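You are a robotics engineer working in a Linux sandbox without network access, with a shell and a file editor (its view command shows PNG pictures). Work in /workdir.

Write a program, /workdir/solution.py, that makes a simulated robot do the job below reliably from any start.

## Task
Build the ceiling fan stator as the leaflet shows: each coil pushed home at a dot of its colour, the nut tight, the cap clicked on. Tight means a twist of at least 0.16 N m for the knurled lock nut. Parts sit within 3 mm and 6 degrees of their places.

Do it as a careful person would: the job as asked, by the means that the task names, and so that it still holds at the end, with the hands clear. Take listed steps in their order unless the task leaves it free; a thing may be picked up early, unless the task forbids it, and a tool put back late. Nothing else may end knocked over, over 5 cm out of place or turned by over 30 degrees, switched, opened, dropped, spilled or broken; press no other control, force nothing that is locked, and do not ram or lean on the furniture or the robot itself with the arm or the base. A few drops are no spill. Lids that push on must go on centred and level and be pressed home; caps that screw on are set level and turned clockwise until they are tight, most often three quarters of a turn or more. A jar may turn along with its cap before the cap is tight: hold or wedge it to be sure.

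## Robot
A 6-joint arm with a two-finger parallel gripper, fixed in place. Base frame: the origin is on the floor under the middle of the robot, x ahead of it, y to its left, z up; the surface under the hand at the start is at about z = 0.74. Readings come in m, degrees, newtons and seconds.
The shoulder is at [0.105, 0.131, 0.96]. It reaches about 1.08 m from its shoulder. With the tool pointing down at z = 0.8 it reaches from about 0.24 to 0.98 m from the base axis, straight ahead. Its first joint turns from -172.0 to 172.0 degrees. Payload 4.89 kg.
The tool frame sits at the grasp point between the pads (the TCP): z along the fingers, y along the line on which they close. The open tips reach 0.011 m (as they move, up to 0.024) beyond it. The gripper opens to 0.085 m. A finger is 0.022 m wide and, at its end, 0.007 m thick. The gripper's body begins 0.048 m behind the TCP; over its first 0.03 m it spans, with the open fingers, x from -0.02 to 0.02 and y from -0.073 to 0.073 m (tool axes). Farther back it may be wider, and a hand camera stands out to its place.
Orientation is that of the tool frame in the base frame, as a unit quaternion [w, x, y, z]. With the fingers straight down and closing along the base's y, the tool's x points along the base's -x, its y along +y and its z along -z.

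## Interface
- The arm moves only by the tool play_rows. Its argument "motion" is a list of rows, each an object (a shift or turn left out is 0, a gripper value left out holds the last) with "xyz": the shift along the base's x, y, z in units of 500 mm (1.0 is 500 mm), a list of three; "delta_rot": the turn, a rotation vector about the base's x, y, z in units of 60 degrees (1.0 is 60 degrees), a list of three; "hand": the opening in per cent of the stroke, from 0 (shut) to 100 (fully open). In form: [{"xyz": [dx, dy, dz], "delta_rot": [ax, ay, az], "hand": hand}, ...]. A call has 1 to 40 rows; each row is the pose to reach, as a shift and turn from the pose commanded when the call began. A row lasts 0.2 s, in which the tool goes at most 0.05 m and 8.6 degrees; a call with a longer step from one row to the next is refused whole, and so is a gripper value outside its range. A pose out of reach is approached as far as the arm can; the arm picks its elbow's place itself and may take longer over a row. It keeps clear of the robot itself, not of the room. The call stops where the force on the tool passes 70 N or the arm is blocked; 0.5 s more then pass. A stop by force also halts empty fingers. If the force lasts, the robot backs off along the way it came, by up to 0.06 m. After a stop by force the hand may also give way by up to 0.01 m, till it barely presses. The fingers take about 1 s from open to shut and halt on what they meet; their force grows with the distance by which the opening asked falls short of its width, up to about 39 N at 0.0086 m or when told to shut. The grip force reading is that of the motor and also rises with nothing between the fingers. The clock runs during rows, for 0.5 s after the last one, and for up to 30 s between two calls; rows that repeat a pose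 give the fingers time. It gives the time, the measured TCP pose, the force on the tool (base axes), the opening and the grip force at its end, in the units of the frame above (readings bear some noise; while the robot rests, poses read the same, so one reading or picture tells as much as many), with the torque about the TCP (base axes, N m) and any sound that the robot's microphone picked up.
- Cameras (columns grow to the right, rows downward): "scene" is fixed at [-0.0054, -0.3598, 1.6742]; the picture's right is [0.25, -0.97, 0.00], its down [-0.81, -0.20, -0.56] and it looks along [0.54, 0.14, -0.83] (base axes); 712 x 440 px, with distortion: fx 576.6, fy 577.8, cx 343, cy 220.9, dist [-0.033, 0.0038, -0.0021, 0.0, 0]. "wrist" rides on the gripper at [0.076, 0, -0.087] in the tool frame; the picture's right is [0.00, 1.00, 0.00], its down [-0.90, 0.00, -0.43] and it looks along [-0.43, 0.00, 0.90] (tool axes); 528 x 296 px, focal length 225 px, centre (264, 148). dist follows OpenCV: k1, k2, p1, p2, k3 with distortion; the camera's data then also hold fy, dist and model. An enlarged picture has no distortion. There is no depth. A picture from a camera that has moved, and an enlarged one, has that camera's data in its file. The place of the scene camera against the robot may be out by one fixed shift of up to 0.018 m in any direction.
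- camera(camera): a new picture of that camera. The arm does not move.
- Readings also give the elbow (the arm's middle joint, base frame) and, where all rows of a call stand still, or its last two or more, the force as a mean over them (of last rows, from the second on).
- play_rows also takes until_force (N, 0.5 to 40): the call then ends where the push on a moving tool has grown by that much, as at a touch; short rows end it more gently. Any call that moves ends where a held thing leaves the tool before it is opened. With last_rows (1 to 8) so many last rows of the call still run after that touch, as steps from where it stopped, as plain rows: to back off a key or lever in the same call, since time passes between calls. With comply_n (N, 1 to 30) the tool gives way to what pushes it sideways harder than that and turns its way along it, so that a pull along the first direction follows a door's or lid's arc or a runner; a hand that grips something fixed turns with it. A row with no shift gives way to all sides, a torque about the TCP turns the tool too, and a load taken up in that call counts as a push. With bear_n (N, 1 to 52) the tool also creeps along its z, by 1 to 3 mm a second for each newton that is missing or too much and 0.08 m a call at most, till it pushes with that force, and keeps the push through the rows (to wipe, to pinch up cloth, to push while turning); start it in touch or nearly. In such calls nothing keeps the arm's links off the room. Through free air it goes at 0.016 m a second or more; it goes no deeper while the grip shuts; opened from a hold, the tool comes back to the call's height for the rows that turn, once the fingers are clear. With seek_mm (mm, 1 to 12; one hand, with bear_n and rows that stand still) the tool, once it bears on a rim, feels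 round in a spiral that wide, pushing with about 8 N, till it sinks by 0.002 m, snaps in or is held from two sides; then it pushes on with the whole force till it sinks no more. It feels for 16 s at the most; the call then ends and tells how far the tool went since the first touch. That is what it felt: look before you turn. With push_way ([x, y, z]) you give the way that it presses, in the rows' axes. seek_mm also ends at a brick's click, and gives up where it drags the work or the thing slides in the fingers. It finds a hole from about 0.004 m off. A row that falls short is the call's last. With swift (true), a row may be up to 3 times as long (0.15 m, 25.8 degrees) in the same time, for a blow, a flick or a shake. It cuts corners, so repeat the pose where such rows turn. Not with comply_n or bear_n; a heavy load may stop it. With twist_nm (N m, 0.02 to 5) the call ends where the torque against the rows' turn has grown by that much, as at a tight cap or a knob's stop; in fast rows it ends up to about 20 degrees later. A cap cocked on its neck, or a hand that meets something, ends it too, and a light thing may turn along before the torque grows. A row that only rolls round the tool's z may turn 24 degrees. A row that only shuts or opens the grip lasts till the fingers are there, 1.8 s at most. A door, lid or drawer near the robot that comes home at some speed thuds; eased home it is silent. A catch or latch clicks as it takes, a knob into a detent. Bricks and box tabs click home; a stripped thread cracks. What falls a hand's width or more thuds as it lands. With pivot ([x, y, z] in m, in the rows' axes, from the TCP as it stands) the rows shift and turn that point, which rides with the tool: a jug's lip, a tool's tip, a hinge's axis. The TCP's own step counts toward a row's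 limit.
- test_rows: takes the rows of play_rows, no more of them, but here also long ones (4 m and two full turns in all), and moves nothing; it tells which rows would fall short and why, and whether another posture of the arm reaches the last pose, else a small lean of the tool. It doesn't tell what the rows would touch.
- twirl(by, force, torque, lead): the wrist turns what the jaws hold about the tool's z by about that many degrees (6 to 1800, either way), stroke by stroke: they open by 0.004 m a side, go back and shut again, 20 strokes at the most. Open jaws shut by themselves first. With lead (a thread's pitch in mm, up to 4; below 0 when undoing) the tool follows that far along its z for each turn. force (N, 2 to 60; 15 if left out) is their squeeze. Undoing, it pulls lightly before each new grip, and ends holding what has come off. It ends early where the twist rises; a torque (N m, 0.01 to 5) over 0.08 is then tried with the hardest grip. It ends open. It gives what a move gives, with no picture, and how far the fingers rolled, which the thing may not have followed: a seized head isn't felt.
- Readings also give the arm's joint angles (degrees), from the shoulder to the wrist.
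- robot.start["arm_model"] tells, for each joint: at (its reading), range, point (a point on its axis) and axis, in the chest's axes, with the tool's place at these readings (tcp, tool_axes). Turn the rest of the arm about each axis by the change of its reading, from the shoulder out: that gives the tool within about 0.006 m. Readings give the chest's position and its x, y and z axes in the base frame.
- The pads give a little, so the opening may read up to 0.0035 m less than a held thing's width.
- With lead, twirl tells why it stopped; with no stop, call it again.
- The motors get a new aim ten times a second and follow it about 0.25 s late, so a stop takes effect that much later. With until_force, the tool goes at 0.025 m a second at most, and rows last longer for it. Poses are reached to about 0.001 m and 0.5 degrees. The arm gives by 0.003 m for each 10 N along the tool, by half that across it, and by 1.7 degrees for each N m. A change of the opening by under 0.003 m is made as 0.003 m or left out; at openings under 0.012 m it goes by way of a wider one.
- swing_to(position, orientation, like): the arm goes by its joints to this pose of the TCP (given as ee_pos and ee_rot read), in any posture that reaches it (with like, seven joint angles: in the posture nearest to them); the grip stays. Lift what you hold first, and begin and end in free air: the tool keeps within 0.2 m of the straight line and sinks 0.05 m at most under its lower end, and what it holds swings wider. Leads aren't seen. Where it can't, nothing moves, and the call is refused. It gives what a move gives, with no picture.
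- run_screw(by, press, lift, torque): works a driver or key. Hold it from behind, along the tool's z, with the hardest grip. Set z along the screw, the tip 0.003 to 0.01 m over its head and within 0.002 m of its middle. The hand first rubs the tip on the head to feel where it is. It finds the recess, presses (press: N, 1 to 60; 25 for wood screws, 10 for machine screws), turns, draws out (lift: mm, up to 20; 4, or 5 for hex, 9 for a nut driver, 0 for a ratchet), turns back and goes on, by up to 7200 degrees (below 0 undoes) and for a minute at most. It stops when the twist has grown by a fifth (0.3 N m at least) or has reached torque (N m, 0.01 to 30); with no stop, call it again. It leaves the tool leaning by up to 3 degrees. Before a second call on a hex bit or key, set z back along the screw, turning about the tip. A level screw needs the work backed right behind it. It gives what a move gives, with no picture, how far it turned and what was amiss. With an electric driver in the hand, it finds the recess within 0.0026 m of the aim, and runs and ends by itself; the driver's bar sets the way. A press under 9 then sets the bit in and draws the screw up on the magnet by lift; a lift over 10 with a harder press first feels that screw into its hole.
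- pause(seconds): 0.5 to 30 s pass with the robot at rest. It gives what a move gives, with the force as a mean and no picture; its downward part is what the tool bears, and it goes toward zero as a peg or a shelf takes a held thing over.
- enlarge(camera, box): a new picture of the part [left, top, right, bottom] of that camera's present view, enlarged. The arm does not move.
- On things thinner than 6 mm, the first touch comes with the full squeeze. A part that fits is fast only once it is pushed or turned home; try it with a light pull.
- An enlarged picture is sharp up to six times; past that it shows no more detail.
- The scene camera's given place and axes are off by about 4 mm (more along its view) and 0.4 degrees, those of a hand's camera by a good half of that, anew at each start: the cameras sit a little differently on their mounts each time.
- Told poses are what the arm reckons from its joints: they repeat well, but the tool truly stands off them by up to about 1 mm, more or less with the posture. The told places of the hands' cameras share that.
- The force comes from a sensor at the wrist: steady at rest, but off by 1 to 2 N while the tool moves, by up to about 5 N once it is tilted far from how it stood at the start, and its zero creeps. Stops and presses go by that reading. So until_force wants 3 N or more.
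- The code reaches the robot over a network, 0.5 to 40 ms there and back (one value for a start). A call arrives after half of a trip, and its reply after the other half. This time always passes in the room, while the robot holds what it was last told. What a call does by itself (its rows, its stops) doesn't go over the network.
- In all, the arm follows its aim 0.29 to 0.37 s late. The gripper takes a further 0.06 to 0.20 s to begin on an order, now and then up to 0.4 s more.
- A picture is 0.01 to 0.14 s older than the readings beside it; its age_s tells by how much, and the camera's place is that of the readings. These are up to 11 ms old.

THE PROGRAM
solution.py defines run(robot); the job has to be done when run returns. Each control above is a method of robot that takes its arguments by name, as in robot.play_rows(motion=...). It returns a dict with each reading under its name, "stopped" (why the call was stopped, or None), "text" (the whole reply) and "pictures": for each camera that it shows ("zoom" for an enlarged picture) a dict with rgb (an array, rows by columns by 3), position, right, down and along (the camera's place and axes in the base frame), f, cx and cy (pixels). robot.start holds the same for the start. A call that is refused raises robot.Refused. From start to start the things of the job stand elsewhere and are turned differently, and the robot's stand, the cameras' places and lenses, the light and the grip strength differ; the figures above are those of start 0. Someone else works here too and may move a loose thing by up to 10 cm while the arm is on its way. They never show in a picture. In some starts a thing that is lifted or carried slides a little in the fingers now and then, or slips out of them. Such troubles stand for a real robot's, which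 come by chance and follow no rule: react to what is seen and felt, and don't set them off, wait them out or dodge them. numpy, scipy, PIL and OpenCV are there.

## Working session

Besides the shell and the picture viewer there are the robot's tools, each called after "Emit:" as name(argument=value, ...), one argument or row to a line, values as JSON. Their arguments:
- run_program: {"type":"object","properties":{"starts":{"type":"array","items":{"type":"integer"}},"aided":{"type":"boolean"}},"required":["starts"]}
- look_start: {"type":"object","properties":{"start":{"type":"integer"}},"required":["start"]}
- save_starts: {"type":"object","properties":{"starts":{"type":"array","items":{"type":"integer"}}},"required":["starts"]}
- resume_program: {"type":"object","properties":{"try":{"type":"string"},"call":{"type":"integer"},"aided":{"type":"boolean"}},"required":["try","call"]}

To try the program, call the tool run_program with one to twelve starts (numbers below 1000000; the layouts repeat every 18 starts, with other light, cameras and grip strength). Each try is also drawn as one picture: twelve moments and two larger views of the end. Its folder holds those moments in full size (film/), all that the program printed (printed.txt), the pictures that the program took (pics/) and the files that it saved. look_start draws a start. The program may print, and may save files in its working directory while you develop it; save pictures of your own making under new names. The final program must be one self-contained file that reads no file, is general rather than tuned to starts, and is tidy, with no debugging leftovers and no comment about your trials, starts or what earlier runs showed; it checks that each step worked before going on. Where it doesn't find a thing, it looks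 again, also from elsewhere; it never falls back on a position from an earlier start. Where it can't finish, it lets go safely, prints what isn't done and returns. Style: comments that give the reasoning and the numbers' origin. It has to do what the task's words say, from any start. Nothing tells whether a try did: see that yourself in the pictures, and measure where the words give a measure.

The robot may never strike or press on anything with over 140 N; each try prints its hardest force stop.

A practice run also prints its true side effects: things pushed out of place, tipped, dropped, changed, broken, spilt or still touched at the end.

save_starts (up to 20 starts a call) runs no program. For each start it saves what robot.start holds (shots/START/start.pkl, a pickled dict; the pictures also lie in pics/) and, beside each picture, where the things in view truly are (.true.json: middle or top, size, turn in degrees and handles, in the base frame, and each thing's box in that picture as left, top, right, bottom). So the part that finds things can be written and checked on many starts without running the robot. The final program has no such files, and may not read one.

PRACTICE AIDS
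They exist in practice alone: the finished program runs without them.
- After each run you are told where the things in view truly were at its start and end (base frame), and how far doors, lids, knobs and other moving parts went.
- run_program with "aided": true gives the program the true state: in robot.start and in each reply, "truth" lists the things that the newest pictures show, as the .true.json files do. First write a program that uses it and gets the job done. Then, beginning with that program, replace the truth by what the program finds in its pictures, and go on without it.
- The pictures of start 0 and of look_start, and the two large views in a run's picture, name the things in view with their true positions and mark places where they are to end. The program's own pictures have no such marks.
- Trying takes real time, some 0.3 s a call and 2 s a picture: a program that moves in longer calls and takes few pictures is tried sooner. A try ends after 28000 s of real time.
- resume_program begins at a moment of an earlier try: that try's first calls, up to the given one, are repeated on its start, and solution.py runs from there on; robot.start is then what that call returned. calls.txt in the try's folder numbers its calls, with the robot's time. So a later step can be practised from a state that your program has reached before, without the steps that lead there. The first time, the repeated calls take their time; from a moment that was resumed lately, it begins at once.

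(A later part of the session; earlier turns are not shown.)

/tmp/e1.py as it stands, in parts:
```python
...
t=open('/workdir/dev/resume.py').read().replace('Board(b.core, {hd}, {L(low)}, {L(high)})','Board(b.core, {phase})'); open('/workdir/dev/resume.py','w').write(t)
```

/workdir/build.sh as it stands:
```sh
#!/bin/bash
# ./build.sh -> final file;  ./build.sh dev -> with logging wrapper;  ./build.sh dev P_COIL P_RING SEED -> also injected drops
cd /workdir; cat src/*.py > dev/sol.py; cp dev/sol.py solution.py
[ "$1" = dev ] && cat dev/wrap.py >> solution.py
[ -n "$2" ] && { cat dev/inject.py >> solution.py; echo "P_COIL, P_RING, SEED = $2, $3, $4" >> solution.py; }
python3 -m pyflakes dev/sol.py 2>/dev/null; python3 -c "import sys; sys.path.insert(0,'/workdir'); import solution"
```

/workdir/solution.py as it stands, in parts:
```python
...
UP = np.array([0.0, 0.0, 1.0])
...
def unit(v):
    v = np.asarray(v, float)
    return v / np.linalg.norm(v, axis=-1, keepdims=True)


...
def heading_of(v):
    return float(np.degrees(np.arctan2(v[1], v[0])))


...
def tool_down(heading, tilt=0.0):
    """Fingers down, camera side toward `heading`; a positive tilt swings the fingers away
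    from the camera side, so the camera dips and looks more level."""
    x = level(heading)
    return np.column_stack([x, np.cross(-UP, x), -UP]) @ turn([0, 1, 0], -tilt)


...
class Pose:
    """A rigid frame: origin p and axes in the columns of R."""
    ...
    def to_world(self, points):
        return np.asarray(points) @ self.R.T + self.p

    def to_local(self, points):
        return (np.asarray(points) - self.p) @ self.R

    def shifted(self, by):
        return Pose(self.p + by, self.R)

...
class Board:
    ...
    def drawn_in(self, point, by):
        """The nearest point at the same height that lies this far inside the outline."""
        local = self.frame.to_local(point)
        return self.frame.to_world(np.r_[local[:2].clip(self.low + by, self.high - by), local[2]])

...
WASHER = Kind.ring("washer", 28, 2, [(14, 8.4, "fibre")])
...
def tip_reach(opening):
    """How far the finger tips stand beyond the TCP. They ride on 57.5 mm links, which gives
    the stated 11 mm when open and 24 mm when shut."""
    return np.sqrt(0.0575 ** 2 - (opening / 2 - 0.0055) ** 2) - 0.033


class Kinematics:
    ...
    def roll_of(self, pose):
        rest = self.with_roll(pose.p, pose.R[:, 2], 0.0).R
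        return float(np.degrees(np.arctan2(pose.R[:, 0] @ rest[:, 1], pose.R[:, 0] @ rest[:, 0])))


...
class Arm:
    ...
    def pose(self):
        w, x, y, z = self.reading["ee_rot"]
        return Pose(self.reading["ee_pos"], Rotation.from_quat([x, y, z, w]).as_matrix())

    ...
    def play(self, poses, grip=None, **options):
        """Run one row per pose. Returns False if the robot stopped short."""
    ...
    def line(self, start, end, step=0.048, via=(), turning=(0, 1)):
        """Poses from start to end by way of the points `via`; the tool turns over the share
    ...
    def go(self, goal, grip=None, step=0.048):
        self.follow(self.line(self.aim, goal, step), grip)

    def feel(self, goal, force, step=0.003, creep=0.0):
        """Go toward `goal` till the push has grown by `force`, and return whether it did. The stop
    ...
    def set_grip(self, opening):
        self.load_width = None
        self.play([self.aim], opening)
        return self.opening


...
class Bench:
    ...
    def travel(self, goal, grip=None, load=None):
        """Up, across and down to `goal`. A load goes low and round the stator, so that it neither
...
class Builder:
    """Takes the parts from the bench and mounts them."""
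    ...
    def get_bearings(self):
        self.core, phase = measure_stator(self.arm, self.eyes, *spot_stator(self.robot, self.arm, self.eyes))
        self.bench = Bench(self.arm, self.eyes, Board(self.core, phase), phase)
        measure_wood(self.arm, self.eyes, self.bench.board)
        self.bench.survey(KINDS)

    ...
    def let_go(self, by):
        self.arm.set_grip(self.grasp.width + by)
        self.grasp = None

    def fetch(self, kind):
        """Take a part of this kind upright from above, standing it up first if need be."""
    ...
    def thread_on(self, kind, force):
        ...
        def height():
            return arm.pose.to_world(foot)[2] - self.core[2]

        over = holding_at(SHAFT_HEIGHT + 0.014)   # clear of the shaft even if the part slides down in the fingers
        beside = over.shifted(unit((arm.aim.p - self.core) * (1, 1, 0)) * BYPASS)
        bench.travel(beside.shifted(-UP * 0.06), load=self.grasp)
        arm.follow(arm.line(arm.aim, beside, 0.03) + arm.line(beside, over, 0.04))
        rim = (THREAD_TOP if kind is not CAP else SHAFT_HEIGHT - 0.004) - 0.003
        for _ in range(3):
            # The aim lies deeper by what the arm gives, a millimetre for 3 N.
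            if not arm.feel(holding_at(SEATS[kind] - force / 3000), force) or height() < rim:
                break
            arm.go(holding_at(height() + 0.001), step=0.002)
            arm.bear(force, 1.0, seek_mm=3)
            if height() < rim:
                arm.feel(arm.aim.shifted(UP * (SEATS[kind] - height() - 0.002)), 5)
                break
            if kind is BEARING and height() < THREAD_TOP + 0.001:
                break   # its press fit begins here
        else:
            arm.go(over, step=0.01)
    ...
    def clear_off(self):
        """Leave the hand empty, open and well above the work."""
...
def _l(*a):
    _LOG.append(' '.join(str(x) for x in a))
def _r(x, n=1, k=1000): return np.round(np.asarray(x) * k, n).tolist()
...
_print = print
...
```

```bash
cd /workdir && cat > dev/exp_w2.py <<'E'

def _where(b, near):
    arm = b.arm
    b.bench.travel(Pose(np.r_[near[:2], b.bench.board.top + 0.09], arm.aim.R), grip=0.05) if np.linalg.norm((arm.aim.p - near)[:2]) > .04 else arm.go(Pose(np.r_[arm.aim.p[:2], b.bench.board.top + 0.07], arm.aim.R), grip=0.05)
    return _truth(b)

def _truth(b):
    T = [t for t in b.robot.camera(camera='wrist')['truth'] if 'washer' in t['name']]
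    if T: _l('* AT', _r(b.bench.board.frame.to_local(T[0]['centre'])), T[0]['tilt'], 'in tool', _r(b.arm.pose.to_local(T[0]['centre'])))
    return np.array(T[0]['centre']) if T else None

def _drag(b, p, goal, heading, force=5):
    arm, top = b.arm, b.bench.board.top
    at = Pose(np.r_[p[:2], top + 0.002 + tip_reach(0)], tool_down(heading))
    arm.go(at.shifted(UP * 0.03), grip=0)
    arm.feel(at.shifted(-UP * 0.003), 4, creep=0.006)
    arm.play(arm.line(arm.aim, arm.aim.shifted((goal - p) * (1, 1, 0)), 0.006) + [arm.aim.shifted((goal - p) * (1, 1, 0))] * 2, bear_n=force)
    _l('* DRAG to', _r(b.bench.board.frame.to_local(goal)), 'tool', _r(b.bench.board.frame.to_local(arm.pose.p)))
    arm.go(arm.aim.shifted(UP * 0.02), step=0.005)

def _take(b, name, p, heading):
    arm, board = b.arm, b.bench.board
    at = Pose(np.r_[p[:2], board.top - 0.004 + tip_reach(0.028)], tool_down(heading))
    arm.go(at.shifted(UP * 0.02), grip=0.04)
    met = arm.feel(at, 4)
    o = arm.set_grip(0)
    arm.go(at.shifted(UP * 0.012), step=0.006)
    inner = at.shifted(board.drawn_in(at.p, 0.05) - at.p)
    arm.go(inner.shifted(UP * 0.012), step=0.012)
    arm.go(inner.shifted(UP * 0.04), step=0.03)
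    b.robot.pause(seconds=10)
    arm.go(inner.shifted(UP * 0.012), step=0.03)
    held = arm.opening > 0.02
    _l('* TRY', name, 'HELD' if held else 'no', 'met', met, _r(o), _r(arm.opening)); _print(name, held)
    _truth(b)
    arm.feel(inner, 3.5, step=0.002)
    arm.set_grip(0.045)
    arm.go(arm.aim.shifted(UP * 0.02))

def _run(robot):
    b = Builder(robot); arm = b.arm
    b.get_bearings(); board = b.bench.board; F = board.frame
    b.fetch(WASHER)
    spot = Pose(F.to_world([-0.26, 0.125, tip_reach(0.028)]), tool_down(heading_of(F.R[:, 1])))
    b.bench.travel(spot.shifted(UP * .02), load=b.grasp); arm.feel(spot.shifted(-UP * .003), 3.5, step=.002); b.let_go(.012); arm.go(spot.shifted(UP * .02))
    p = spot.p
    for way, s0, edge in TRIALS:
        try:
            p = _where(b, arm.aim.p)
            if p is None or p[2] < board.top: break
            if way == 'edge':
                out = F.R[:, 1]; origin = F.to_world([-0.26, board.high[1], 0])
            else:
                out = unit(F.R[:, 1] - F.R[:, 0]); origin = F.to_world([board.low[0], board.high[1], 0])
            _drag(b, p, origin - out * s0, heading_of(out))
            p = _where(b, arm.aim.p)
            robot.enlarge(camera='wrist', box=[176, 90, 352, 189])
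            _take(b, (way, s0, edge), origin + out * (0.011 - edge), heading_of(out))
        except Trouble as e: _l('* TRY', way, 'trouble', e)
    b.clear_off()
TRIALS = [('corner', .011, .013), ('corner', .013, .013), ('corner', .015, .013), ('edge', .004, -.001), ('edge', .0025, -.001), ('corner', .0095, .013), ('corner', .008, .013)]
E
./build.sh dev && cat dev/exp_w2.py >> solution.py && python3 -c "import solution"
```

```text
(no output)
```

Emit:
run_program(
  starts=[66,61],
  aided=true,
)

```text
start 66: the program ran to its end; ended at 340 s after 178 calls; force stops 0; side effects: none; picture: runs/027_start66/film.png
truly, at the start (base frame, m): red coil middle [0.865, -0.232, 0.766], turned -89.0 degrees; red coil middle [0.922, -0.19, 0.766], turned -142.0 degrees; yellow coil middle [0.885, -0.08, 0.766], turned -10.0 degrees; yellow coil middle [0.824, -0.166, 0.766], turned -135.0 degrees; blue coil middle [0.765, -0.002, 0.766], turned -122.0 degrees; blue coil middle [0.844, -0.054, 0.766], turned -136.0 degrees; red coil middle [0.778, -0.043, 0.766], turned -135.0 degrees; red coil middle [0.863, -0.127, 0.766], turned -135.0 degrees; yellow coil middle [0.781, -0.124, 0.766], turned -45.0 degrees; yellow coil middle [0.82, -0.085, 0.766], turned -45.0 degrees; blue coil middle [0.944, -0.131, 0.766], turned -45.0 degrees; blue coil middle [0.694, 0.005, 0.751], turned -124.0 degrees; joint cup middle [0.643, -0.393, 0.757], turned -55.0 degrees; shaft spacer middle [0.551, -0.47, 0.762], turned -120.0 degrees; shaft bearing middle [0.527, -0.528, 0.757], turned -149.0 degrees; fibre washer middle [0.498, -0.449, 0.763], turned -135.0 degrees
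truly, at the end (base frame, m): red coil middle [0.872, -0.23, 0.766], turned -89.0 degrees; red coil middle [0.928, -0.187, 0.766], turned -141.0 degrees; yellow coil middle [0.89, -0.078, 0.766], turned -10.0 degrees; yellow coil middle [0.83, -0.164, 0.766], turned -135.0 degrees; blue coil middle [0.77, 0.0, 0.766], turned -122.0 degrees; blue coil middle [0.85, -0.052, 0.766], turned -136.0 degrees; red coil middle [0.783, -0.041, 0.766], turned -135.0 degrees; red coil middle [0.869, -0.125, 0.766], turned -135.0 degrees; yellow coil middle [0.787, -0.122, 0.766], turned -45.0 degrees; yellow coil middle [0.826, -0.083, 0.766], turned -45.0 degrees; blue coil middle [0.95, -0.128, 0.766], turned -45.0 degrees; blue coil middle [0.694, 0.005, 0.751], turned -124.0 degrees; joint cup middle [0.651, -0.392, 0.757], turned -55.0 degrees; shaft spacer middle [0.558, -0.47, 0.762], turned -120.0 degrees; shaft bearing middle [0.535, -0.527, 0.757], turned -148.0 degrees; fibre washer middle [0.39, -0.337, 0.741], turned -110.0 degrees
('corner', 0.011, 0.013) False
('corner', 0.013, 0.013) True
('corner', 0.015, 0.013) False
('edge', 0.004, -0.001) False
('edge', 0.0025, -0.001) False

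start 61: the program ran to its end; ended at 340 s after 175 calls; force stops 0; side effects: none; picture: runs/027_start61/film.png
truly, at the start (base frame, m): red coil middle [0.89, -0.305, 0.766], turned -112.0 degrees; red coil middle [0.905, -0.24, 0.766], turned -45.0 degrees; yellow coil middle [0.961, -0.133, 0.751], turned -47.0 degrees; yellow coil middle [0.789, -0.243, 0.766], turned -45.0 degrees; blue coil middle [0.854, -0.069, 0.766], turned 121.0 degrees; blue coil middle [0.859, -0.117, 0.766], turned -45.0 degrees; red coil middle [0.776, -0.145, 0.766], turned -132.0 degrees; red coil middle [0.863, -0.198, 0.766], turned -135.0 degrees; yellow coil middle [0.781, -0.194, 0.766], turned -45.0 degrees; yellow coil middle [0.82, -0.156, 0.766], turned -45.0 degrees; blue coil middle [0.95, -0.257, 0.766], turned -95.0 degrees; blue coil middle [0.706, -0.129, 0.766], turned -140.0 degrees; joint cup middle [0.665, -0.479, 0.757], turned -130.0 degrees; shaft spacer middle [0.61, -0.518, 0.762], turned -111.0 degrees; shaft bearing middle [0.588, -0.439, 0.757], turned 161.0 degrees; fibre washer middle [0.499, -0.52, 0.763], turned -135.0 degrees
truly, at the end (base frame, m): red coil middle [0.896, -0.304, 0.766], turned -111.0 degrees; red coil middle [0.911, -0.239, 0.766], turned -45.0 degrees; yellow coil middle [0.961, -0.133, 0.751], turned -47.0 degrees; yellow coil middle [0.795, -0.242, 0.766], turned -45.0 degrees; blue coil middle [0.859, -0.068, 0.766], turned 121.0 degrees; blue coil middle [0.864, -0.115, 0.766], turned -45.0 degrees; red coil middle [0.781, -0.144, 0.766], turned -132.0 degrees; red coil middle [0.868, -0.196, 0.766], turned -135.0 degrees; yellow coil middle [0.787, -0.193, 0.766], turned -45.0 degrees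; yellow coil middle [0.826, -0.154, 0.766], turned -45.0 degrees; blue coil middle [0.956, -0.255, 0.766], turned -94.0 degrees; blue coil middle [0.712, -0.129, 0.766], turned -140.0 degrees; joint cup middle [0.672, -0.479, 0.757], turned -129.0 degrees; shaft spacer middle [0.617, -0.517, 0.762], turned -110.0 degrees; shaft bearing middle [0.595, -0.439, 0.757], turned 161.0 degrees; fibre washer middle [0.391, -0.41, 0.741], turned -113.0 degrees
('corner', 0.011, 0.013) True
('corner', 0.013, 0.013) False
('corner', 0.015, 0.013) True
('edge', 0.004, -0.001) False
('edge', 0.0025, -0.001) False
```

```bash
cd /workdir && for s in 66 61; do grep -E '^\* (AT|DRAG|TRY)' runs/027_start$s/log.txt | cut -c1-110; echo; done; awk '/\* DRAG/{n++} n==1' runs/027_start66/log.txt | cut -c1-170 | head -24
```

```text
* AT [-260.8, 123.4, 1.1] 0 in tool [-1.6, -0.8, 69.1]
* DRAG to [-302.2, 157.2, 0.0] tool [-302.3, 158.1, 25.9]
* AT [-295.6, 152.2, 1.1] 0 in tool [-9.1, 1.1, 68.6]
* TRY ('corner', 0.011, 0.013) no met False 0.0 0.0
* AT [-291.3, 145.2, 1.1] 0 in tool [43.8, -1.1, 30.3]
* AT [-291.3, 145.2, 1.1] 0 in tool [43.8, -0.7, 68.1]
* DRAG to [-300.8, 155.8, 0.0] tool [-301.2, 154.7, 25.8]
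* AT [-305.5, 157.8, -2.9] 40 in tool [4.9, -1.3, 72.9]
* TRY ('corner', 0.013, 0.013) HELD met False 25.9 25.9
* AT [-255.8, 111.4, 9.1] 40 in tool [-5.5, -0.0, 22.7]
* AT [-253.7, 109.3, 1.1] 0 in tool [-8.5, 0.2, 69.3]
* DRAG to [-299.4, 154.4, 0.0] tool [-300.0, 154.3, 25.7]
* AT [-297.7, 150.1, 1.1] 0 in tool [-4.3, -1.8, 68.4]
* TRY ('corner', 0.015, 0.013) no met False 0.0 0.0
* AT [-292.0, 145.9, 1.1] 0 in tool [44.6, -0.2, 30.5]
* AT [-292.0, 145.9, 1.1] 0 in tool [44.4, 0.3, 68.5]
* DRAG to [-260.0, 161.0, 0.0] tool [-259.9, 161.2, 25.6]
* AT [-263.8, 158.7, 1.1] 0 in tool [-2.4, -3.8, 69.3]
* TRY ('edge', 0.004, -0.001) no met False 0.0 0.0
* AT [-260.2, 152.4, 1.1] 0 in tool [36.8, -1.0, 30.8]
* AT [-260.2, 152.4, 1.1] 0 in tool [37.4, -0.6, 68.6]
* DRAG to [-260.0, 162.5, 0.0] tool [-260.6, 161.1, 25.8]
* AT [-263.1, 175.0, -10.9] 0 in tool [14.3, -2.6, 80.8]
* TRY ('edge', 0.0025, -0.001) no met False 0.0 0.0
* AT [-263.1, 175.0, -10.9] 0 in tool [60.1, -3.7, 42.8]
* AT [-263.1, 175.0, -10.9] 0 in tool [60.0, -3.3, 80.8]

* AT [-265.0, 132.9, 0.8] 0 in tool [7.7, -4.7, 69.5]
* DRAG to [-302.2, 157.2, 0.0] tool [-302.4, 156.9, 26.1]
* AT [-301.8, 155.5, 0.8] 0 in tool [-1.1, -1.1, 69.9]
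* TRY ('corner', 0.011, 0.013) HELD met False 26.5 26.5
* AT [-251.6, 108.1, 11.8] 0 in tool [-10.6, 0.5, 20.1]
* AT [-251.6, 108.1, 0.8] 0 in tool [-10.6, 0.3, 69.2]
* DRAG to [-300.8, 155.8, 0.0] tool [-301.1, 155.4, 25.8]
* AT [-298.3, 152.0, 0.8] 0 in tool [-4.9, -0.7, 69.1]
* TRY ('corner', 0.013, 0.013) no met False 0.0 0.0
* AT [-292.6, 146.3, 0.8] 0 in tool [45.9, -0.7, 30.6]
* AT [-292.6, 146.3, 0.8] 0 in tool [46.0, -0.0, 68.9]
* DRAG to [-299.4, 154.4, 0.0] tool [-299.5, 154.4, 25.6]
* AT [-299.7, 153.4, 0.8] 1 in tool [-0.3, -1.2, 69.7]
* TRY ('corner', 0.015, 0.013) HELD met False 25.9 25.9
* AT [-250.2, 106.7, 12.8] 1 in tool [-12.0, 0.7, 19.2]
* AT [-250.2, 106.7, 0.8] 0 in tool [-12.1, 0.7, 69.6]
* DRAG to [-260.0, 161.0, 0.0] tool [-260.2, 161.0, 24.8]
* AT [-259.4, 154.1, 0.8] 0 in tool [-6.1, 1.1, 69.9]
* TRY ('edge', 0.004, -0.001) no met False 0.0 0.0
* AT [-261.5, 152.0, 0.8] 0 in tool [37.1, -1.5, 31.6]
* AT [-261.5, 152.0, 0.8] 0 in tool [36.5, -1.6, 69.4]
* DRAG to [-260.0, 162.5, 0.0] tool [-260.2, 162.4, 25.7]
* AT [-263.6, 173.9, -11.2] 0 in tool [11.7, -4.2, 81.4]
* TRY ('edge', 0.0025, -0.001) no met False 0.0 0.0
* AT [-263.6, 173.9, -11.2] 0 in tool [59.3, -4.0, 42.9]
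* AT [-263.6, 173.9, -11.2] 0 in tool [59.5, -3.9, 80.8]

* DRAG to [-302.2, 157.2, 0.0] tool [-302.3, 158.1, 25.9]
#63 148.9 play_ 6  [0.3749, -0.3767, 0.7963] [-0.2, 0.4, -0.3] -0.01 0.0 32.3 
#64 150.1 play_ 3  [0.3742, -0.3765, 0.798] [0.1, 0.2, 0.0] 0.0 0.0 32.2 
#65 151.3 play_ 3  [0.374, -0.3766, 0.8216] [0.1, 0.4, -0.3] 0.01 0.05 0.0 
#66 camera
* AT [-295.6, 152.2, 1.1] 0 in tool [-9.1, 1.1, 68.6]
#67 enlarge
#68 152.5 play_ 3  [0.3654, -0.3769, 0.7918] [0.0, 0.0, 0.3] 0.0 0.04 0.1 
#69 154.5 play_ 7 {'until_force': 4} [0.3656, -0.3769, 0.7718] [0.0, 0.1, 0.1] 0.02 0.04 0.1 
#70 155.9 play_ 1  [0.3608, -0.3785, 0.7717] [-16.5, -2.6, 0.2] -0.02 0.0 30.2 
#71 156.9 play_ 4  [0.3656, -0.3771, 0.784] [-0.3, 0.6, 0.1] 0.01 0.0 32.3 ['stopped in row 4: the held thing left the tool; the commanded pose is now the measured one']
#72 158.1 play_ 3  [0.3655, -0.3772, 0.7838] [-0.1, 0.3, 0.0] 0.01 0.0 31.6 
#73 160.3 play_ 8  [0.435, -0.3769, 0.7833] [-0.2, 0.0, 0.2] 0.0 0.0 32.1 
#74 161.5 play_ 3  [0.435, -0.3771, 0.812] [0.0, 0.1, 0.1] -0.01 0.0 31.8 
#75 172.0 pause 0 {'seconds': 10} [0.4349, -0.3771, 0.8118] [0.2, 0.1, -0.2] 0.0 0.0 31.7 
#76 173.2 play_ 3  [0.4347, -0.377, 0.7835] [0.0, 0.3, 0.4] 0.02 0.0 32.1 
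* TRY ('corner', 0.011, 0.013) no met False 0.0 0.0
#77 camera
* AT [-291.3, 145.2, 1.1] 0 in tool [43.8, -1.1, 30.3]
#78 174.9 play_ 6 {'until_force': 3.5} [0.4348, -0.3771, 0.7759] [0.1, 0.4, -0.2] 0.01 0.0 32.3 ['stopped in row 6: the force on the tool changed by as much as was asked;
#79 176.3 play_ 1  [0.4349, -0.377, 0.7763] [0.1, 0.4, -0.2] 0.03 0.0446 0.1 
#80 177.5 play_ 3  [0.4347, -0.3765, 0.7961] [0.1, 0.2, -0.1] 0.0 0.0446 0.0 
#81 178.7 play_ 3  [0.4347, -0.3776, 0.7957] [-0.1, 0.3, -0.3] 0.01 0.0446 0.1 
#82 179.9 play_ 3  [0.4345, -0.3775, 0.8213] [-0.1, 0.0, 0.1] 0.0 0.0497 0.1 
```

```bash
cd /workdir && python3 - <<'E'
s=open('dev/exp_w2.py').read()
s=s.replace("""            _drag(b, p, origin - out * s0, heading_of(out))
            p = _where(b, arm.aim.p)
""","""            for _ in range(3):
                _drag(b, p, origin - out * s0, heading_of(out))
                p = _where(b, arm.aim.p)
                if np.linalg.norm((p - origin + out * s0)[:2]) < .001 or p[2] < board.top: break
""")
s=s.replace("o = arm.set_grip(0)","o = arm.set_grip(0 if name[0] == 'edge' else .019)").replace("held = arm.opening > 0.02","held = arm.opening > 0.023")
s=s[:s.index('TRIALS = ')]+"TRIALS = [('edge', .005, -.001), ('edge', .004, -.001), ('edge', .003, -.001), ('edge', .002, -.001), ('corner', .012, .0105), ('corner', .0105, .0105), ('corner', .009, .0105), ('corner', .0075, .0105), ('corner', .005, .0105)]\n"
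open('dev/exp_w2.py','w').write(s)
E
./build.sh dev && cat dev/exp_w2.py >> solution.py && python3 -c "import solution"
```

```text
(no output)
```

Emit:
run_program(
  starts=[66,61],
  aided=true,
)

```text
start 66: the program ran to its end; ended at 650 s after 359 calls; force stops 1, the hardest at 70 N; side effects: none; picture: runs/028_start66/film.png
truly, at the start (base frame, m): red coil middle [0.865, -0.232, 0.766], turned -89.0 degrees; red coil middle [0.922, -0.19, 0.766], turned -142.0 degrees; yellow coil middle [0.885, -0.08, 0.766], turned -10.0 degrees; yellow coil middle [0.824, -0.166, 0.766], turned -135.0 degrees; blue coil middle [0.765, -0.002, 0.766], turned -122.0 degrees; blue coil middle [0.844, -0.054, 0.766], turned -136.0 degrees; red coil middle [0.778, -0.043, 0.766], turned -135.0 degrees; red coil middle [0.863, -0.127, 0.766], turned -135.0 degrees; yellow coil middle [0.781, -0.124, 0.766], turned -45.0 degrees; yellow coil middle [0.82, -0.085, 0.766], turned -45.0 degrees; blue coil middle [0.944, -0.131, 0.766], turned -45.0 degrees; blue coil middle [0.694, 0.005, 0.751], turned -124.0 degrees; joint cup middle [0.643, -0.393, 0.757], turned -55.0 degrees; shaft spacer middle [0.551, -0.47, 0.762], turned -120.0 degrees; shaft bearing middle [0.527, -0.528, 0.757], turned -149.0 degrees; fibre washer middle [0.498, -0.449, 0.763], turned -135.0 degrees
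truly, at the end (base frame, m): red coil middle [0.865, -0.232, 0.766], turned -89.0 degrees; red coil middle [0.922, -0.19, 0.766], turned -142.0 degrees; yellow coil middle [0.885, -0.08, 0.766], turned -10.0 degrees; yellow coil middle [0.824, -0.166, 0.766], turned -135.0 degrees; blue coil middle [0.765, -0.002, 0.766], turned -122.0 degrees; blue coil middle [0.844, -0.054, 0.766], turned -136.0 degrees; red coil middle [0.778, -0.043, 0.766], turned -135.0 degrees; red coil middle [0.863, -0.127, 0.766], turned -135.0 degrees; yellow coil middle [0.781, -0.124, 0.766], turned -45.0 degrees; yellow coil middle [0.82, -0.085, 0.766], turned -45.0 degrees; blue coil middle [0.944, -0.131, 0.766], turned -45.0 degrees; blue coil middle [0.694, 0.005, 0.751], turned -124.0 degrees; joint cup middle [0.643, -0.393, 0.757], turned -55.0 degrees; shaft spacer middle [0.551, -0.47, 0.762], turned -120.0 degrees; shaft bearing middle [0.527, -0.528, 0.757], turned -149.0 degrees; fibre washer middle [0.443, -0.377, 0.753], turned -69.0 degrees
('edge', 0.005, -0.001) False
('edge', 0.004, -0.001) False
('edge', 0.003, -0.001) False
('edge', 0.002, -0.001) False
('corner', 0.012, 0.0105) True
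('corner', 0.0105, 0.0105) True
('corner', 0.009, 0.0105) True
('corner', 0.0075, 0.0105) True
('corner', 0.005, 0.0105) True

start 61: the program ran to its end; ended at 636 s after 341 calls; force stops 0; side effects: none; picture: runs/028_start61/film.png
truly, at the start (base frame, m): red coil middle [0.89, -0.305, 0.766], turned -112.0 degrees; red coil middle [0.905, -0.24, 0.766], turned -45.0 degrees; yellow coil middle [0.961, -0.133, 0.751], turned -47.0 degrees; yellow coil middle [0.789, -0.243, 0.766], turned -45.0 degrees; blue coil middle [0.854, -0.069, 0.766], turned 121.0 degrees; blue coil middle [0.859, -0.117, 0.766], turned -45.0 degrees; red coil middle [0.776, -0.145, 0.766], turned -132.0 degrees; red coil middle [0.863, -0.198, 0.766], turned -135.0 degrees; yellow coil middle [0.781, -0.194, 0.766], turned -45.0 degrees; yellow coil middle [0.82, -0.156, 0.766], turned -45.0 degrees; blue coil middle [0.95, -0.257, 0.766], turned -95.0 degrees; blue coil middle [0.706, -0.129, 0.766], turned -140.0 degrees; joint cup middle [0.665, -0.479, 0.757], turned -130.0 degrees; shaft spacer middle [0.61, -0.518, 0.762], turned -111.0 degrees; shaft bearing middle [0.588, -0.439, 0.757], turned 161.0 degrees; fibre washer middle [0.499, -0.52, 0.763], turned -135.0 degrees
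truly, at the end (base frame, m): red coil middle [0.89, -0.305, 0.766], turned -112.0 degrees; red coil middle [0.905, -0.24, 0.766], turned -45.0 degrees; yellow coil middle [0.961, -0.133, 0.751], turned -47.0 degrees; yellow coil middle [0.789, -0.243, 0.766], turned -45.0 degrees; blue coil middle [0.854, -0.069, 0.766], turned 121.0 degrees; blue coil middle [0.859, -0.117, 0.766], turned -45.0 degrees; red coil middle [0.776, -0.145, 0.766], turned -132.0 degrees; red coil middle [0.863, -0.198, 0.766], turned -135.0 degrees; yellow coil middle [0.781, -0.194, 0.766], turned -45.0 degrees; yellow coil middle [0.82, -0.156, 0.766], turned -45.0 degrees; blue coil middle [0.95, -0.257, 0.766], turned -95.0 degrees; blue coil middle [0.706, -0.129, 0.766], turned -140.0 degrees; joint cup middle [0.665, -0.479, 0.757], turned -130.0 degrees; shaft spacer middle [0.61, -0.518, 0.762], turned -111.0 degrees; shaft bearing middle [0.588, -0.439, 0.757], turned 161.0 degrees; fibre washer middle [0.436, -0.449, 0.753], turned -112.0 degrees
('edge', 0.005, -0.001) False
('edge', 0.004, -0.001) False
('edge', 0.003, -0.001) False
('edge', 0.002, -0.001) False
('corner', 0.012, 0.0105) False
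('corner', 0.0105, 0.0105) True
('corner', 0.009, 0.0105) True
('corner', 0.0075, 0.0105) True
('corner', 0.005, 0.0105) True
```

```bash
cd /workdir && for s in 66 61; do grep -E '^\* (AT|DRAG|TRY)' runs/028_start$s/log.txt | grep -B1 -A1 TRY | grep -v '^--' | cut -c1-110; echo; done
```

```text
* AT [-260.2, 158.1, 1.2] 0 in tool [-1.0, 0.1, 69.4]
* TRY ('edge', 0.005, -0.001) no met False 0.0 0.0
* AT [-259.5, 153.1, 1.2] 0 in tool [37.8, 0.3, 30.5]
* AT [-260.2, 160.9, 1.2] 0 in tool [1.3, 0.3, 68.9]
* TRY ('edge', 0.004, -0.001) no met False 0.0 0.0
* AT [-261.6, 152.4, 1.2] 0 in tool [37.3, -1.4, 30.5]
* AT [-260.2, 162.3, 1.2] 0 in tool [1.0, 0.4, 68.8]
* TRY ('edge', 0.003, -0.001) no met False 0.0 0.0
* AT [-258.8, 152.4, 1.2] 0 in tool [37.4, 0.9, 30.1]
* AT [-260.2, 162.3, 1.2] 0 in tool [-1.0, 0.1, 69.5]
* TRY ('edge', 0.002, -0.001) no met False 0.0 0.0
* AT [-258.1, 150.3, 1.2] 0 in tool [35.1, 2.0, 30.6]
* AT [-301.2, 156.5, 1.2] 0 in tool [1.1, 0.2, 69.1]
* TRY ('corner', 0.012, 0.0105) HELD met False 25.9 25.9
* AT [-251.5, 105.8, 13.2] 0 in tool [-12.6, -0.1, 18.7]
* AT [-301.9, 157.2, 1.2] 0 in tool [-0.8, -0.1, 68.7]
* TRY ('corner', 0.0105, 0.0105) HELD met False 25.6 25.6
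* AT [-251.5, 107.2, 13.2] 0 in tool [-11.7, 0.1, 18.2]
* AT [-304.1, 157.9, 1.2] 0 in tool [0.5, -0.8, 69.2]
* TRY ('corner', 0.009, 0.0105) HELD met False 25.6 25.6
* AT [-252.9, 108.6, 13.2] 0 in tool [-9.7, 0.3, 18.7]
* AT [-311.9, 164.2, -2.8] 38 in tool [7.8, -2.3, 73.2]
* TRY ('corner', 0.0075, 0.0105) HELD met False 25.9 25.9
* AT [-261.5, 115.6, 9.2] 38 in tool [0.6, -0.4, 22.9]
* AT [-307.6, 160.0, -1.8] 46 in tool [0.6, -1.7, 71.5]
* TRY ('corner', 0.005, 0.0105) HELD met False 25.9 25.9
* AT [-256.5, 112.1, 10.2] 44 in tool [-4.6, -0.1, 21.4]

* AT [-260.0, 159.2, 0.8] 0 in tool [0.2, 1.6, 69.6]
* TRY ('edge', 0.005, -0.001) no met False 0.0 0.0
* AT [-260.0, 152.1, 0.8] 0 in tool [37.2, -1.0, 30.7]
* AT [-260.0, 160.6, 0.8] 0 in tool [0.0, 0.1, 69.2]
* TRY ('edge', 0.004, -0.001) no met False 0.0 0.0
* AT [-261.4, 152.1, 0.8] 0 in tool [37.2, -1.4, 30.9]
* AT [-260.7, 161.3, 0.8] 0 in tool [-1.3, -1.9, 69.7]
* TRY ('edge', 0.003, -0.001) no met False 0.0 0.0
* AT [-257.8, 148.6, 0.8] 0 in tool [33.8, 1.7, 31.3]
* AT [-260.7, 162.7, 0.8] 0 in tool [-0.8, -1.1, 69.3]
* TRY ('edge', 0.002, -0.001) no met False 0.0 0.0
* AT [-261.4, 152.1, 0.8] 0 in tool [36.6, -1.3, 30.6]
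* AT [-301.0, 156.4, 0.8] 0 in tool [-1.1, -0.3, 69.6]
* TRY ('corner', 0.012, 0.0105) no met False 19.6 19.6
* AT [-291.8, 145.8, 0.8] 0 in tool [44.7, -1.7, 31.9]
* AT [-302.4, 157.8, 0.8] 0 in tool [0.1, 0.5, 69.6]
* TRY ('corner', 0.0105, 0.0105) HELD met False 26.8 26.8
* AT [-252.2, 107.6, 12.8] 0 in tool [-10.4, 0.3, 19.0]
* AT [-303.8, 157.8, 0.8] 0 in tool [-1.0, -1.2, 69.4]
* TRY ('corner', 0.009, 0.0105) HELD met False 26.5 26.5
* AT [-252.9, 108.3, 13.8] 0 in tool [-10.2, 0.3, 18.4]
* AT [-305.2, 159.2, 0.8] 3 in tool [0.6, -0.1, 69.0]
* TRY ('corner', 0.0075, 0.0105) HELD met False 25.6 25.6
* AT [-254.3, 109.7, 12.8] 3 in tool [-8.2, 0.1, 18.9]
* AT [-310.9, 166.3, -4.2] 37 in tool [7.6, 0.9, 74.8]
* TRY ('corner', 0.005, 0.0105) HELD met False 25.9 25.9
* AT [-261.4, 116.8, 7.8] 36 in tool [1.7, 0.0, 24.8]
```

```bash
cd /workdir && grep -n -i -B6 -A3 'passe\|70 N\|blocked' runs/028_start66/log.txt | cut -c1-230 | head -30
```

```text
91-#57 149.7 play_ 3  [0.4275, -0.3702, 0.7953] [-0.4, 0.4, 0.2] 0.0 0.04 0.0 
92-#58 150.9 play_ 3  [0.4275, -0.37, 0.8222] [0.1, 0.1, -0.3] 0.0 0.05 0.1 
93-#59 camera
94-* AT [-259.4, 124.9, 1.2] 0 in tool [-0.2, 0.3, 69.2]
95-#60 152.7 play_ 3  [0.4276, -0.3703, 0.8078] [0.1, -0.1, -0.1] 0.02 0.0 32.1 
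96-#61 156.2 play_ 15 {'until_force': 4} [0.428, -0.3701, 0.7779] [-0.3, 0.1, 0.6] 0.02 0.0 32.4 ['stopped in row 15: the force on the tool changed by as much as was asked; the commanded pose now lies on the r']
97:#62 158.0 play_ 8 {'bear_n': 5} [0.408, -0.3503, 0.7776] [0.1, 0.4, 1.0] 0.01 0.0 30.4 ['stops so far: 1, the hardest at 70 N', 'stopped in row 7: the force on the tool passed its limit at 70 N (the readings are from after the 
98-* DRAG to [-260.0, 160.0, 0.0] tool [-259.7, 152.9, 25.8]
99:#63 159.8 play_ 6  [0.4078, -0.3502, 0.7974] [0.1, 0.2, -0.3] 0.01 0.0 32.2 ['stops so far: 1, the hardest at 70 N']
100:#64 161.0 play_ 3  [0.4077, -0.3499, 0.8221] [-0.1, 0.4, 0.2] 0.01 0.05 0.0 ['stops so far: 1, the hardest at 70 N']
101-#65 camera
102-* AT [-260.9, 146.1, 1.2] 0 in tool [-7.2, -1.3, 69.1]
103:#66 162.8 play_ 3  [0.4122, -0.356, 0.8083] [-0.1, 0.1, 0.1] 0.03 0.0 32.1 ['stops so far: 1, the hardest at 70 N']
104:#67 166.3 play_ 15 {'until_force': 4} [0.4124, -0.356, 0.7778] [-0.1, 0.1, 0.1] 0.02 0.0 32.2 ['stops so far: 1, the hardest at 70 N', 'stopped in row 15: the force on the tool changed by as much as was asked; the commanded po
105:#68 167.9 play_ 5 {'bear_n': 5} [0.403, -0.3458, 0.7774] [0.1, 1.6, 4.7] 0.01 0.0 29.9 ['stops so far: 1, the hardest at 70 N']
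106-* DRAG to [-260.0, 160.0, 0.0] tool [-260.1, 159.6, 25.6]
107:#69 169.7 play_ 6  [0.4029, -0.3453, 0.7948] [-0.1, 0.2, -0.4] 0.0 0.0 32.1 ['stops so far: 1, the hardest at 70 N']
108:#70 170.9 play_ 3  [0.4027, -0.3464, 0.7979] [0.1, 0.5, -0.1] 0.02 0.0 32.0 ['stops so far: 1, the hardest at 70 N']
109:#71 172.1 play_ 3  [0.4028, -0.3456, 0.8223] [-0.1, 0.3, 0.3] 0.01 0.05 0.1 ['stops so far: 1, the hardest at 70 N']
110-#72 camera
111-* AT [-260.9, 158.8, 1.2] 0 in tool [-0.8, -0.8, 69.3]
112:#73 173.4 play_ 3  [0.4029, -0.347, 0.8082] [0.0, 0.4, 0.1] 0.03 0.0 31.9 ['stops so far: 1, the hardest at 70 N']
113:#74 176.9 play_ 15 {'until_force': 4} [0.4028, -0.3476, 0.7778] [0.0, 0.2, 0.1] 0.01 0.0 30.6 ['stops so far: 1, the hardest at 70 N', 'stopped in row 15: the force on the tool changed by as much as was asked; the commanded po
114:#75 178.1 play_ 3 {'bear_n': 5} [0.4028, -0.3466, 0.7776] [-1.1, 1.2, 5.7] 0.01 0.0 29.8 ['stops so far: 1, the hardest at 70 N']
115-* DRAG to [-260.0, 160.0, 0.0] tool [-260.8, 159.2, 25.8]
116:#76 179.9 play_ 6  [0.4029, -0.3461, 0.7958] [-0.1, 0.0, 0.1] 0.0 0.0 32.4 ['stops so far: 1, the hardest at 70 N']
117:#77 181.1 play_ 3  [0.4028, -0.3462, 0.7977] [0.3, -0.2, -0.3] 0.01 0.0 32.5 ['stops so far: 1, the hardest at 70 N']
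118:#78 182.3 play_ 3  [0.403, -0.3461, 0.8224] [-0.1, 0.4, -0.3] 0.01 0.0504 0.0 ['stops so far: 1, the hardest at 70 N']
119-#79 camera
120-* AT [-260.2, 158.1, 1.2] 0 in tool [-1.0, 0.1, 69.4]
```

```bash
cd /workdir && python3 - <<'E'
s=open('dev/exp_w2.py').read()
s=s[:s.index("    for way, s0, edge in TRIALS")]+'''    rng = np.random.default_rng(1); top = board.top
    for i in range(24):
        way = ('push', 'press', 'pushy', 'pressy')[i % 4]
        p = _where(b, arm.aim.p)
        if p is None or p[2] < board.top: break
        goal = max((F.to_world([rng.uniform(-.29, -.23), rng.uniform(.10, .145), 0]) for _ in range(4)), key=lambda g: np.linalg.norm(g - p))
        d = (goal - p) * (1, 1, 0); h = heading_of(d) + 90 * (way[-1] == 'y')
        R = min((tool_down(h), tool_down(h + 180)), key=lambda R: abs(arm.kinematics.roll_of(Pose(p, R))))
        try:
            if way[:4] == 'push':
                o = .016 if way == 'push' else 0
                at = Pose(np.r_[p[:2], top + tip_reach(o)] - unit(d) * (.0225 if o else .021), R)
                arm.go(at.shifted(UP * .02 - unit(d) * .004), grip=o)
                arm.feel(at.shifted(-UP * .003 - unit(d) * .004), 4, creep=.006)
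                met = arm.feel(Pose(np.r_[(at.p + d)[:2], arm.pose.p[2]], R), 10, step=.004)
            else:
                at = Pose(np.r_[p[:2], top + .002 + tip_reach(0)], R)
                arm.go(at.shifted(UP * .02), grip=0)
                arm.feel(at.shifted(-UP * .003), 4, creep=.006)
                low = arm.aim.shifted(-UP * .0013)
                arm.play([low] * 2)
                met = arm.feel(low.shifted(d), 15, step=.004)
            f = arm.reading['force']
            arm.go(arm.aim.shifted(UP * .02), step=.005)
            q = _where(b, arm.aim.p)
            _l('* MOVE', way, met, f, 'way', _r(np.linalg.norm(d)), 'along', _r((q - goal) @ unit(d)), 'across', _r((q - goal) @ np.cross(UP, unit(d))))
        except Trouble as e: _l('* MOVE', way, 'trouble', e)
    b.clear_off()
'''
open('dev/exp_w3.py','w').write(s)
E
./build.sh dev && cat dev/exp_w3.py >> solution.py && python3 -c "import solution"
```

```text
(no output)
```

Emit:
run_program(
  starts=[66,61],
  aided=true,
)

```text
start 66: the program ran to its end; ended at 485 s after 283 calls; force stops 0; side effects: none; picture: runs/029_start66/film.png
truly, at the start (base frame, m): red coil middle [0.865, -0.232, 0.766], turned -89.0 degrees; red coil middle [0.922, -0.19, 0.766], turned -142.0 degrees; yellow coil middle [0.885, -0.08, 0.766], turned -10.0 degrees; yellow coil middle [0.824, -0.166, 0.766], turned -135.0 degrees; blue coil middle [0.765, -0.002, 0.766], turned -122.0 degrees; blue coil middle [0.844, -0.054, 0.766], turned -136.0 degrees; red coil middle [0.778, -0.043, 0.766], turned -135.0 degrees; red coil middle [0.863, -0.127, 0.766], turned -135.0 degrees; yellow coil middle [0.781, -0.124, 0.766], turned -45.0 degrees; yellow coil middle [0.82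, -0.085, 0.766], turned -45.0 degrees; blue coil middle [0.944, -0.131, 0.766], turned -45.0 degrees; blue coil middle [0.694, 0.005, 0.751], turned -124.0 degrees; joint cup middle [0.643, -0.393, 0.757], turned -55.0 degrees; shaft spacer middle [0.551, -0.47, 0.762], turned -120.0 degrees; shaft bearing middle [0.527, -0.528, 0.757], turned -149.0 degrees; fibre washer middle [0.498, -0.449, 0.763], turned -135.0 degrees
truly, at the end (base frame, m): red coil middle [0.865, -0.232, 0.766], turned -89.0 degrees; red coil middle [0.922, -0.19, 0.766], turned -142.0 degrees; yellow coil middle [0.885, -0.08, 0.766], turned -10.0 degrees; yellow coil middle [0.824, -0.166, 0.766], turned -135.0 degrees; blue coil middle [0.765, -0.002, 0.766], turned -122.0 degrees; blue coil middle [0.844, -0.054, 0.766], turned -136.0 degrees; red coil middle [0.778, -0.043, 0.766], turned -135.0 degrees; red coil middle [0.863, -0.127, 0.766], turned -135.0 degrees; yellow coil middle [0.781, -0.124, 0.766], turned -45.0 degrees; yellow coil middle [0.82, -0.085, 0.766], turned -45.0 degrees; blue coil middle [0.944, -0.131, 0.766], turned -45.0 degrees; blue coil middle [0.694, 0.005, 0.751], turned -124.0 degrees; joint cup middle [0.643, -0.393, 0.757], turned -55.0 degrees; shaft spacer middle [0.551, -0.47, 0.762], turned -120.0 degrees; shaft bearing middle [0.527, -0.528, 0.757], turned -149.0 degrees; fibre washer middle [0.423, -0.392, 0.753], turned -102.0 degrees

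start 61: the program ran to its end; ended at 490 s after 284 calls; force stops 0; side effects: none; picture: runs/029_start61/film.png
truly, at the start (base frame, m): red coil middle [0.89, -0.305, 0.766], turned -112.0 degrees; red coil middle [0.905, -0.24, 0.766], turned -45.0 degrees; yellow coil middle [0.961, -0.133, 0.751], turned -47.0 degrees; yellow coil middle [0.789, -0.243, 0.766], turned -45.0 degrees; blue coil middle [0.854, -0.069, 0.766], turned 121.0 degrees; blue coil middle [0.859, -0.117, 0.766], turned -45.0 degrees; red coil middle [0.776, -0.145, 0.766], turned -132.0 degrees; red coil middle [0.863, -0.198, 0.766], turned -135.0 degrees; yellow coil middle [0.781, -0.194, 0.766], turned -45.0 degrees; yellow coil middle [0.82, -0.156, 0.766], turned -45.0 degrees; blue coil middle [0.95, -0.257, 0.766], turned -95.0 degrees; blue coil middle [0.706, -0.129, 0.766], turned -140.0 degrees; joint cup middle [0.665, -0.479, 0.757], turned -130.0 degrees; shaft spacer middle [0.61, -0.518, 0.762], turned -111.0 degrees; shaft bearing middle [0.588, -0.439, 0.757], turned 161.0 degrees; fibre washer middle [0.499, -0.52, 0.763], turned -135.0 degrees
truly, at the end (base frame, m): red coil middle [0.89, -0.305, 0.766], turned -112.0 degrees; red coil middle [0.905, -0.24, 0.766], turned -45.0 degrees; yellow coil middle [0.961, -0.133, 0.751], turned -47.0 degrees; yellow coil middle [0.789, -0.243, 0.766], turned -45.0 degrees; blue coil middle [0.854, -0.069, 0.766], turned 121.0 degrees; blue coil middle [0.859, -0.117, 0.766], turned -45.0 degrees; red coil middle [0.776, -0.145, 0.766], turned -132.0 degrees; red coil middle [0.863, -0.198, 0.766], turned -135.0 degrees; yellow coil middle [0.781, -0.194, 0.766], turned -45.0 degrees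; yellow coil middle [0.82, -0.156, 0.766], turned -45.0 degrees; blue coil middle [0.95, -0.257, 0.766], turned -95.0 degrees; blue coil middle [0.706, -0.129, 0.766], turned -140.0 degrees; joint cup middle [0.665, -0.479, 0.757], turned -130.0 degrees; shaft spacer middle [0.61, -0.518, 0.762], turned -111.0 degrees; shaft bearing middle [0.588, -0.439, 0.757], turned 161.0 degrees; fibre washer middle [0.417, -0.468, 0.753], turned -101.0 degrees
```

```bash
cd /workdir && for s in 66 61; do grep -E '^\* MOVE' runs/029_start$s/log.txt | sort -s -k3,3 | cut -c1-110; echo; done
```

```text
* MOVE press False [-1.1, 0.3, 3.2] way 47.1 along -3.4 across 0.1
* MOVE press False [-0.2, -0.5, 2.8] way 36.0 along -8.3 across -0.4
* MOVE press False [-1.3, -0.1, 3.4] way 43.7 along -4.6 across -1.7
* MOVE press False [-0.2, 1.4, 3.3] way 44.6 along -9.1 across 0.1
* MOVE press False [-0.6, -0.5, 3.1] way 32.0 along -1.4 across 0.3
* MOVE press False [0.1, 0.3, 1.5] way 27.2 along -3.9 across 1.2
* MOVE pressy False [0.6, 0.7, 3.5] way 45.0 along -3.8 across 1.7
* MOVE pressy False [-0.8, -0.4, 3.2] way 31.8 along -0.5 across -0.2
* MOVE pressy False [0.2, 1.1, 2.9] way 36.5 along -2.5 across 0.5
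* MOVE pressy False [-0.5, 0.3, 2.7] way 31.8 along -3.6 across 0.5
* MOVE pressy False [-0.1, 0.6, 3.6] way 33.2 along -3.2 across 0.5
* MOVE pressy False [0.8, 0.7, 3.2] way 57.2 along -10.5 across 1.4
* MOVE push False [0.7, 0.1, -0.1] way 27.3 along -1.3 across -0.6
* MOVE push False [-0.3, 0.3, 0.1] way 40.7 along -1.5 across 0.2
* MOVE push False [-0.2, 0.0, -0.1] way 45.1 along -1.3 across -0.4
* MOVE push False [0.0, 0.0, -0.2] way 35.8 along -0.1 across 0.7
* MOVE push True [0.1, 0.5, -0.5] way 26.2 along -1.0 across 0.3
* MOVE push False [-0.5, -0.5, -0.3] way 28.2 along -1.3 across 0.7
* MOVE pushy False [0.1, 0.2, 0.3] way 40.0 along -40.0 across 0.0
* MOVE pushy True [-0.2, 0.7, 0.2] way 36.4 along -21.4 across 0.5
* MOVE pushy False [-0.1, 0.4, -0.3] way 14.9 along -2.9 across 0.0
* MOVE pushy False [-0.2, 0.1, -0.4] way 26.9 along -26.9 across -0.0
* MOVE pushy True [0.0, 0.2, 0.0] way 33.8 along -2.4 across -1.1
* MOVE pushy False [-0.1, 0.2, -0.1] way 52.0 along -1.6 across 2.3

* MOVE press False [1.0, 0.3, 3.4] way 33.7 along -0.7 across -0.5
* MOVE press False [0.3, -1.4, 2.9] way 36.5 along -0.3 across 0.8
* MOVE press False [-1.3, -0.6, 4.1] way 43.8 along -2.6 across 0.1
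* MOVE press False [0.1, 0.6, 3.4] way 44.2 along -7.5 across -0.5
* MOVE press False [0.3, 0.8, 3.5] way 38.9 along -4.9 across 1.4
* MOVE press False [0.9, -0.6, 3.6] way 35.3 along -1.4 across -0.1
* MOVE pressy False [1.2, -0.2, 3.6] way 45.5 along -2.5 across 1.0
* MOVE pressy False [-0.5, -1.0, 3.7] way 50.0 along -4.0 across 0.2
* MOVE pressy False [0.7, 0.3, 3.2] way 34.9 along -0.7 across 0.1
* MOVE pressy False [-1.4, -0.4, 3.2] way 32.9 along -0.6 across 0.5
* MOVE pressy False [0.6, -0.1, 2.9] way 50.6 along -1.4 across 0.6
* MOVE pressy False [0.2, 0.8, 4.2] way 56.4 along -2.7 across -0.6
* MOVE push False [-0.2, -0.2, 0.6] way 27.3 along -0.7 across -0.2
* MOVE push False [-0.2, -0.6, 0.4] way 41.9 along -1.1 across -0.1
* MOVE push False [0.1, 0.0, 0.5] way 41.8 along -1.1 across -0.0
* MOVE push False [-0.2, -0.5, 0.4] way 37.0 along -0.3 across 0.1
* MOVE push False [0.2, -0.1, 0.1] way 26.4 along -26.4 across 0.0
* MOVE push False [-0.9, -0.4, 0.8] way 29.0 along -0.9 across -0.1
* MOVE pushy False [-0.4, -0.5, 0.6] way 33.5 along -1.5 across -2.0
* MOVE pushy False [-0.2, 0.0, 0.4] way 43.4 along -2.9 across 1.4
* MOVE pushy False [-0.4, 0.1, 0.4] way 16.5 along -1.5 across -2.5
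* MOVE pushy False [0.4, -0.4, 0.5] way 27.0 along -1.5 across 0.8
* MOVE pushy False [-0.4, -0.4, 0.5] way 48.6 along -1.9 across 0.4
* MOVE pushy False [-0.2, -0.3, 0.6] way 54.7 along -1.6 across 0.8
```

```bash
cd /workdir && grep -B9 'along -40.0' runs/029_start66/log.txt | cut -c1-200; grep -B9 'along -26.4' runs/029_start61/log.txt | cut -c1-200
```

```text
* AT [-258.6, 104.2, 1.1] 0 in tool [3.6, 0.1, 68.7]
#80 186.8 play_ 17  [0.4614, -0.4007, 0.7966] [-0.2, 0.3, 0.1] 0.01 0.0 32.6 
#81 188.0 play_ 12 {'until_force': 4} [0.4611, -0.4007, 0.7929] [-0.4, 0.4, 0.1] 0.03 0.0 32.3 ['stopped in row 4: the force on the tool changed by as much as was asked; the commanded pose now lies on
#82 190.8 play_ 11 {'until_force': 10} [0.4289, -0.3712, 0.7927] [0.1, 0.2, 0.3] 0.0 0.0 32.1 
#83 192.6 play_ 6  [0.429, -0.3712, 0.8123] [-0.3, 0.5, -0.4] 0.0 0.0 31.9 
#84 193.8 play_ 3  [0.4293, -0.3712, 0.8136] [-0.1, 0.2, -0.4] 0.01 0.0 32.0 
#85 195.0 play_ 3  [0.429, -0.3708, 0.8223] [-0.5, 0.2, 0.1] 0.02 0.05 0.1 
#86 camera
* AT [-258.6, 104.2, 1.1] 0 in tool [-0.6, 19.2, 69.3]
* MOVE pushy False [0.1, 0.2, 0.3] way 40.0 along -40.0 across 0.0
#210 camera
* AT [-246.7, 117.2, 0.7] 0 in tool [0.9, -0.7, 69.6]
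#211 379.5 play_ 9  [0.4591, -0.4172, 0.7962] [-0.4, -0.5, 0.1] -0.01 0.0164 0.1 
#212 380.6 play_ 12 {'until_force': 4} [0.459, -0.4176, 0.7941] [-0.1, 0.0, 0.9] -0.01 0.0164 0.1 ['stopped in row 3: the force on the tool changed by as much as was asked; the commanded pose now lies
#213 382.9 play_ 8 {'until_force': 10} [0.4407, -0.4409, 0.7942] [0.2, -0.1, 0.1] -0.03 0.0164 0.1 
#214 384.8 play_ 6  [0.4406, -0.4411, 0.8138] [-0.3, 0.0, 0.0] -0.03 0.0164 0.0 
#215 386.1 play_ 3  [0.4407, -0.4411, 0.8224] [-0.1, -0.4, -0.1] -0.02 0.0504 0.0 
#216 camera
* AT [-246.7, 117.2, 0.7] 0 in tool [3.9, 0.2, 69.4]
* MOVE push False [0.2, -0.1, 0.1] way 26.4 along -26.4 across 0.0
```

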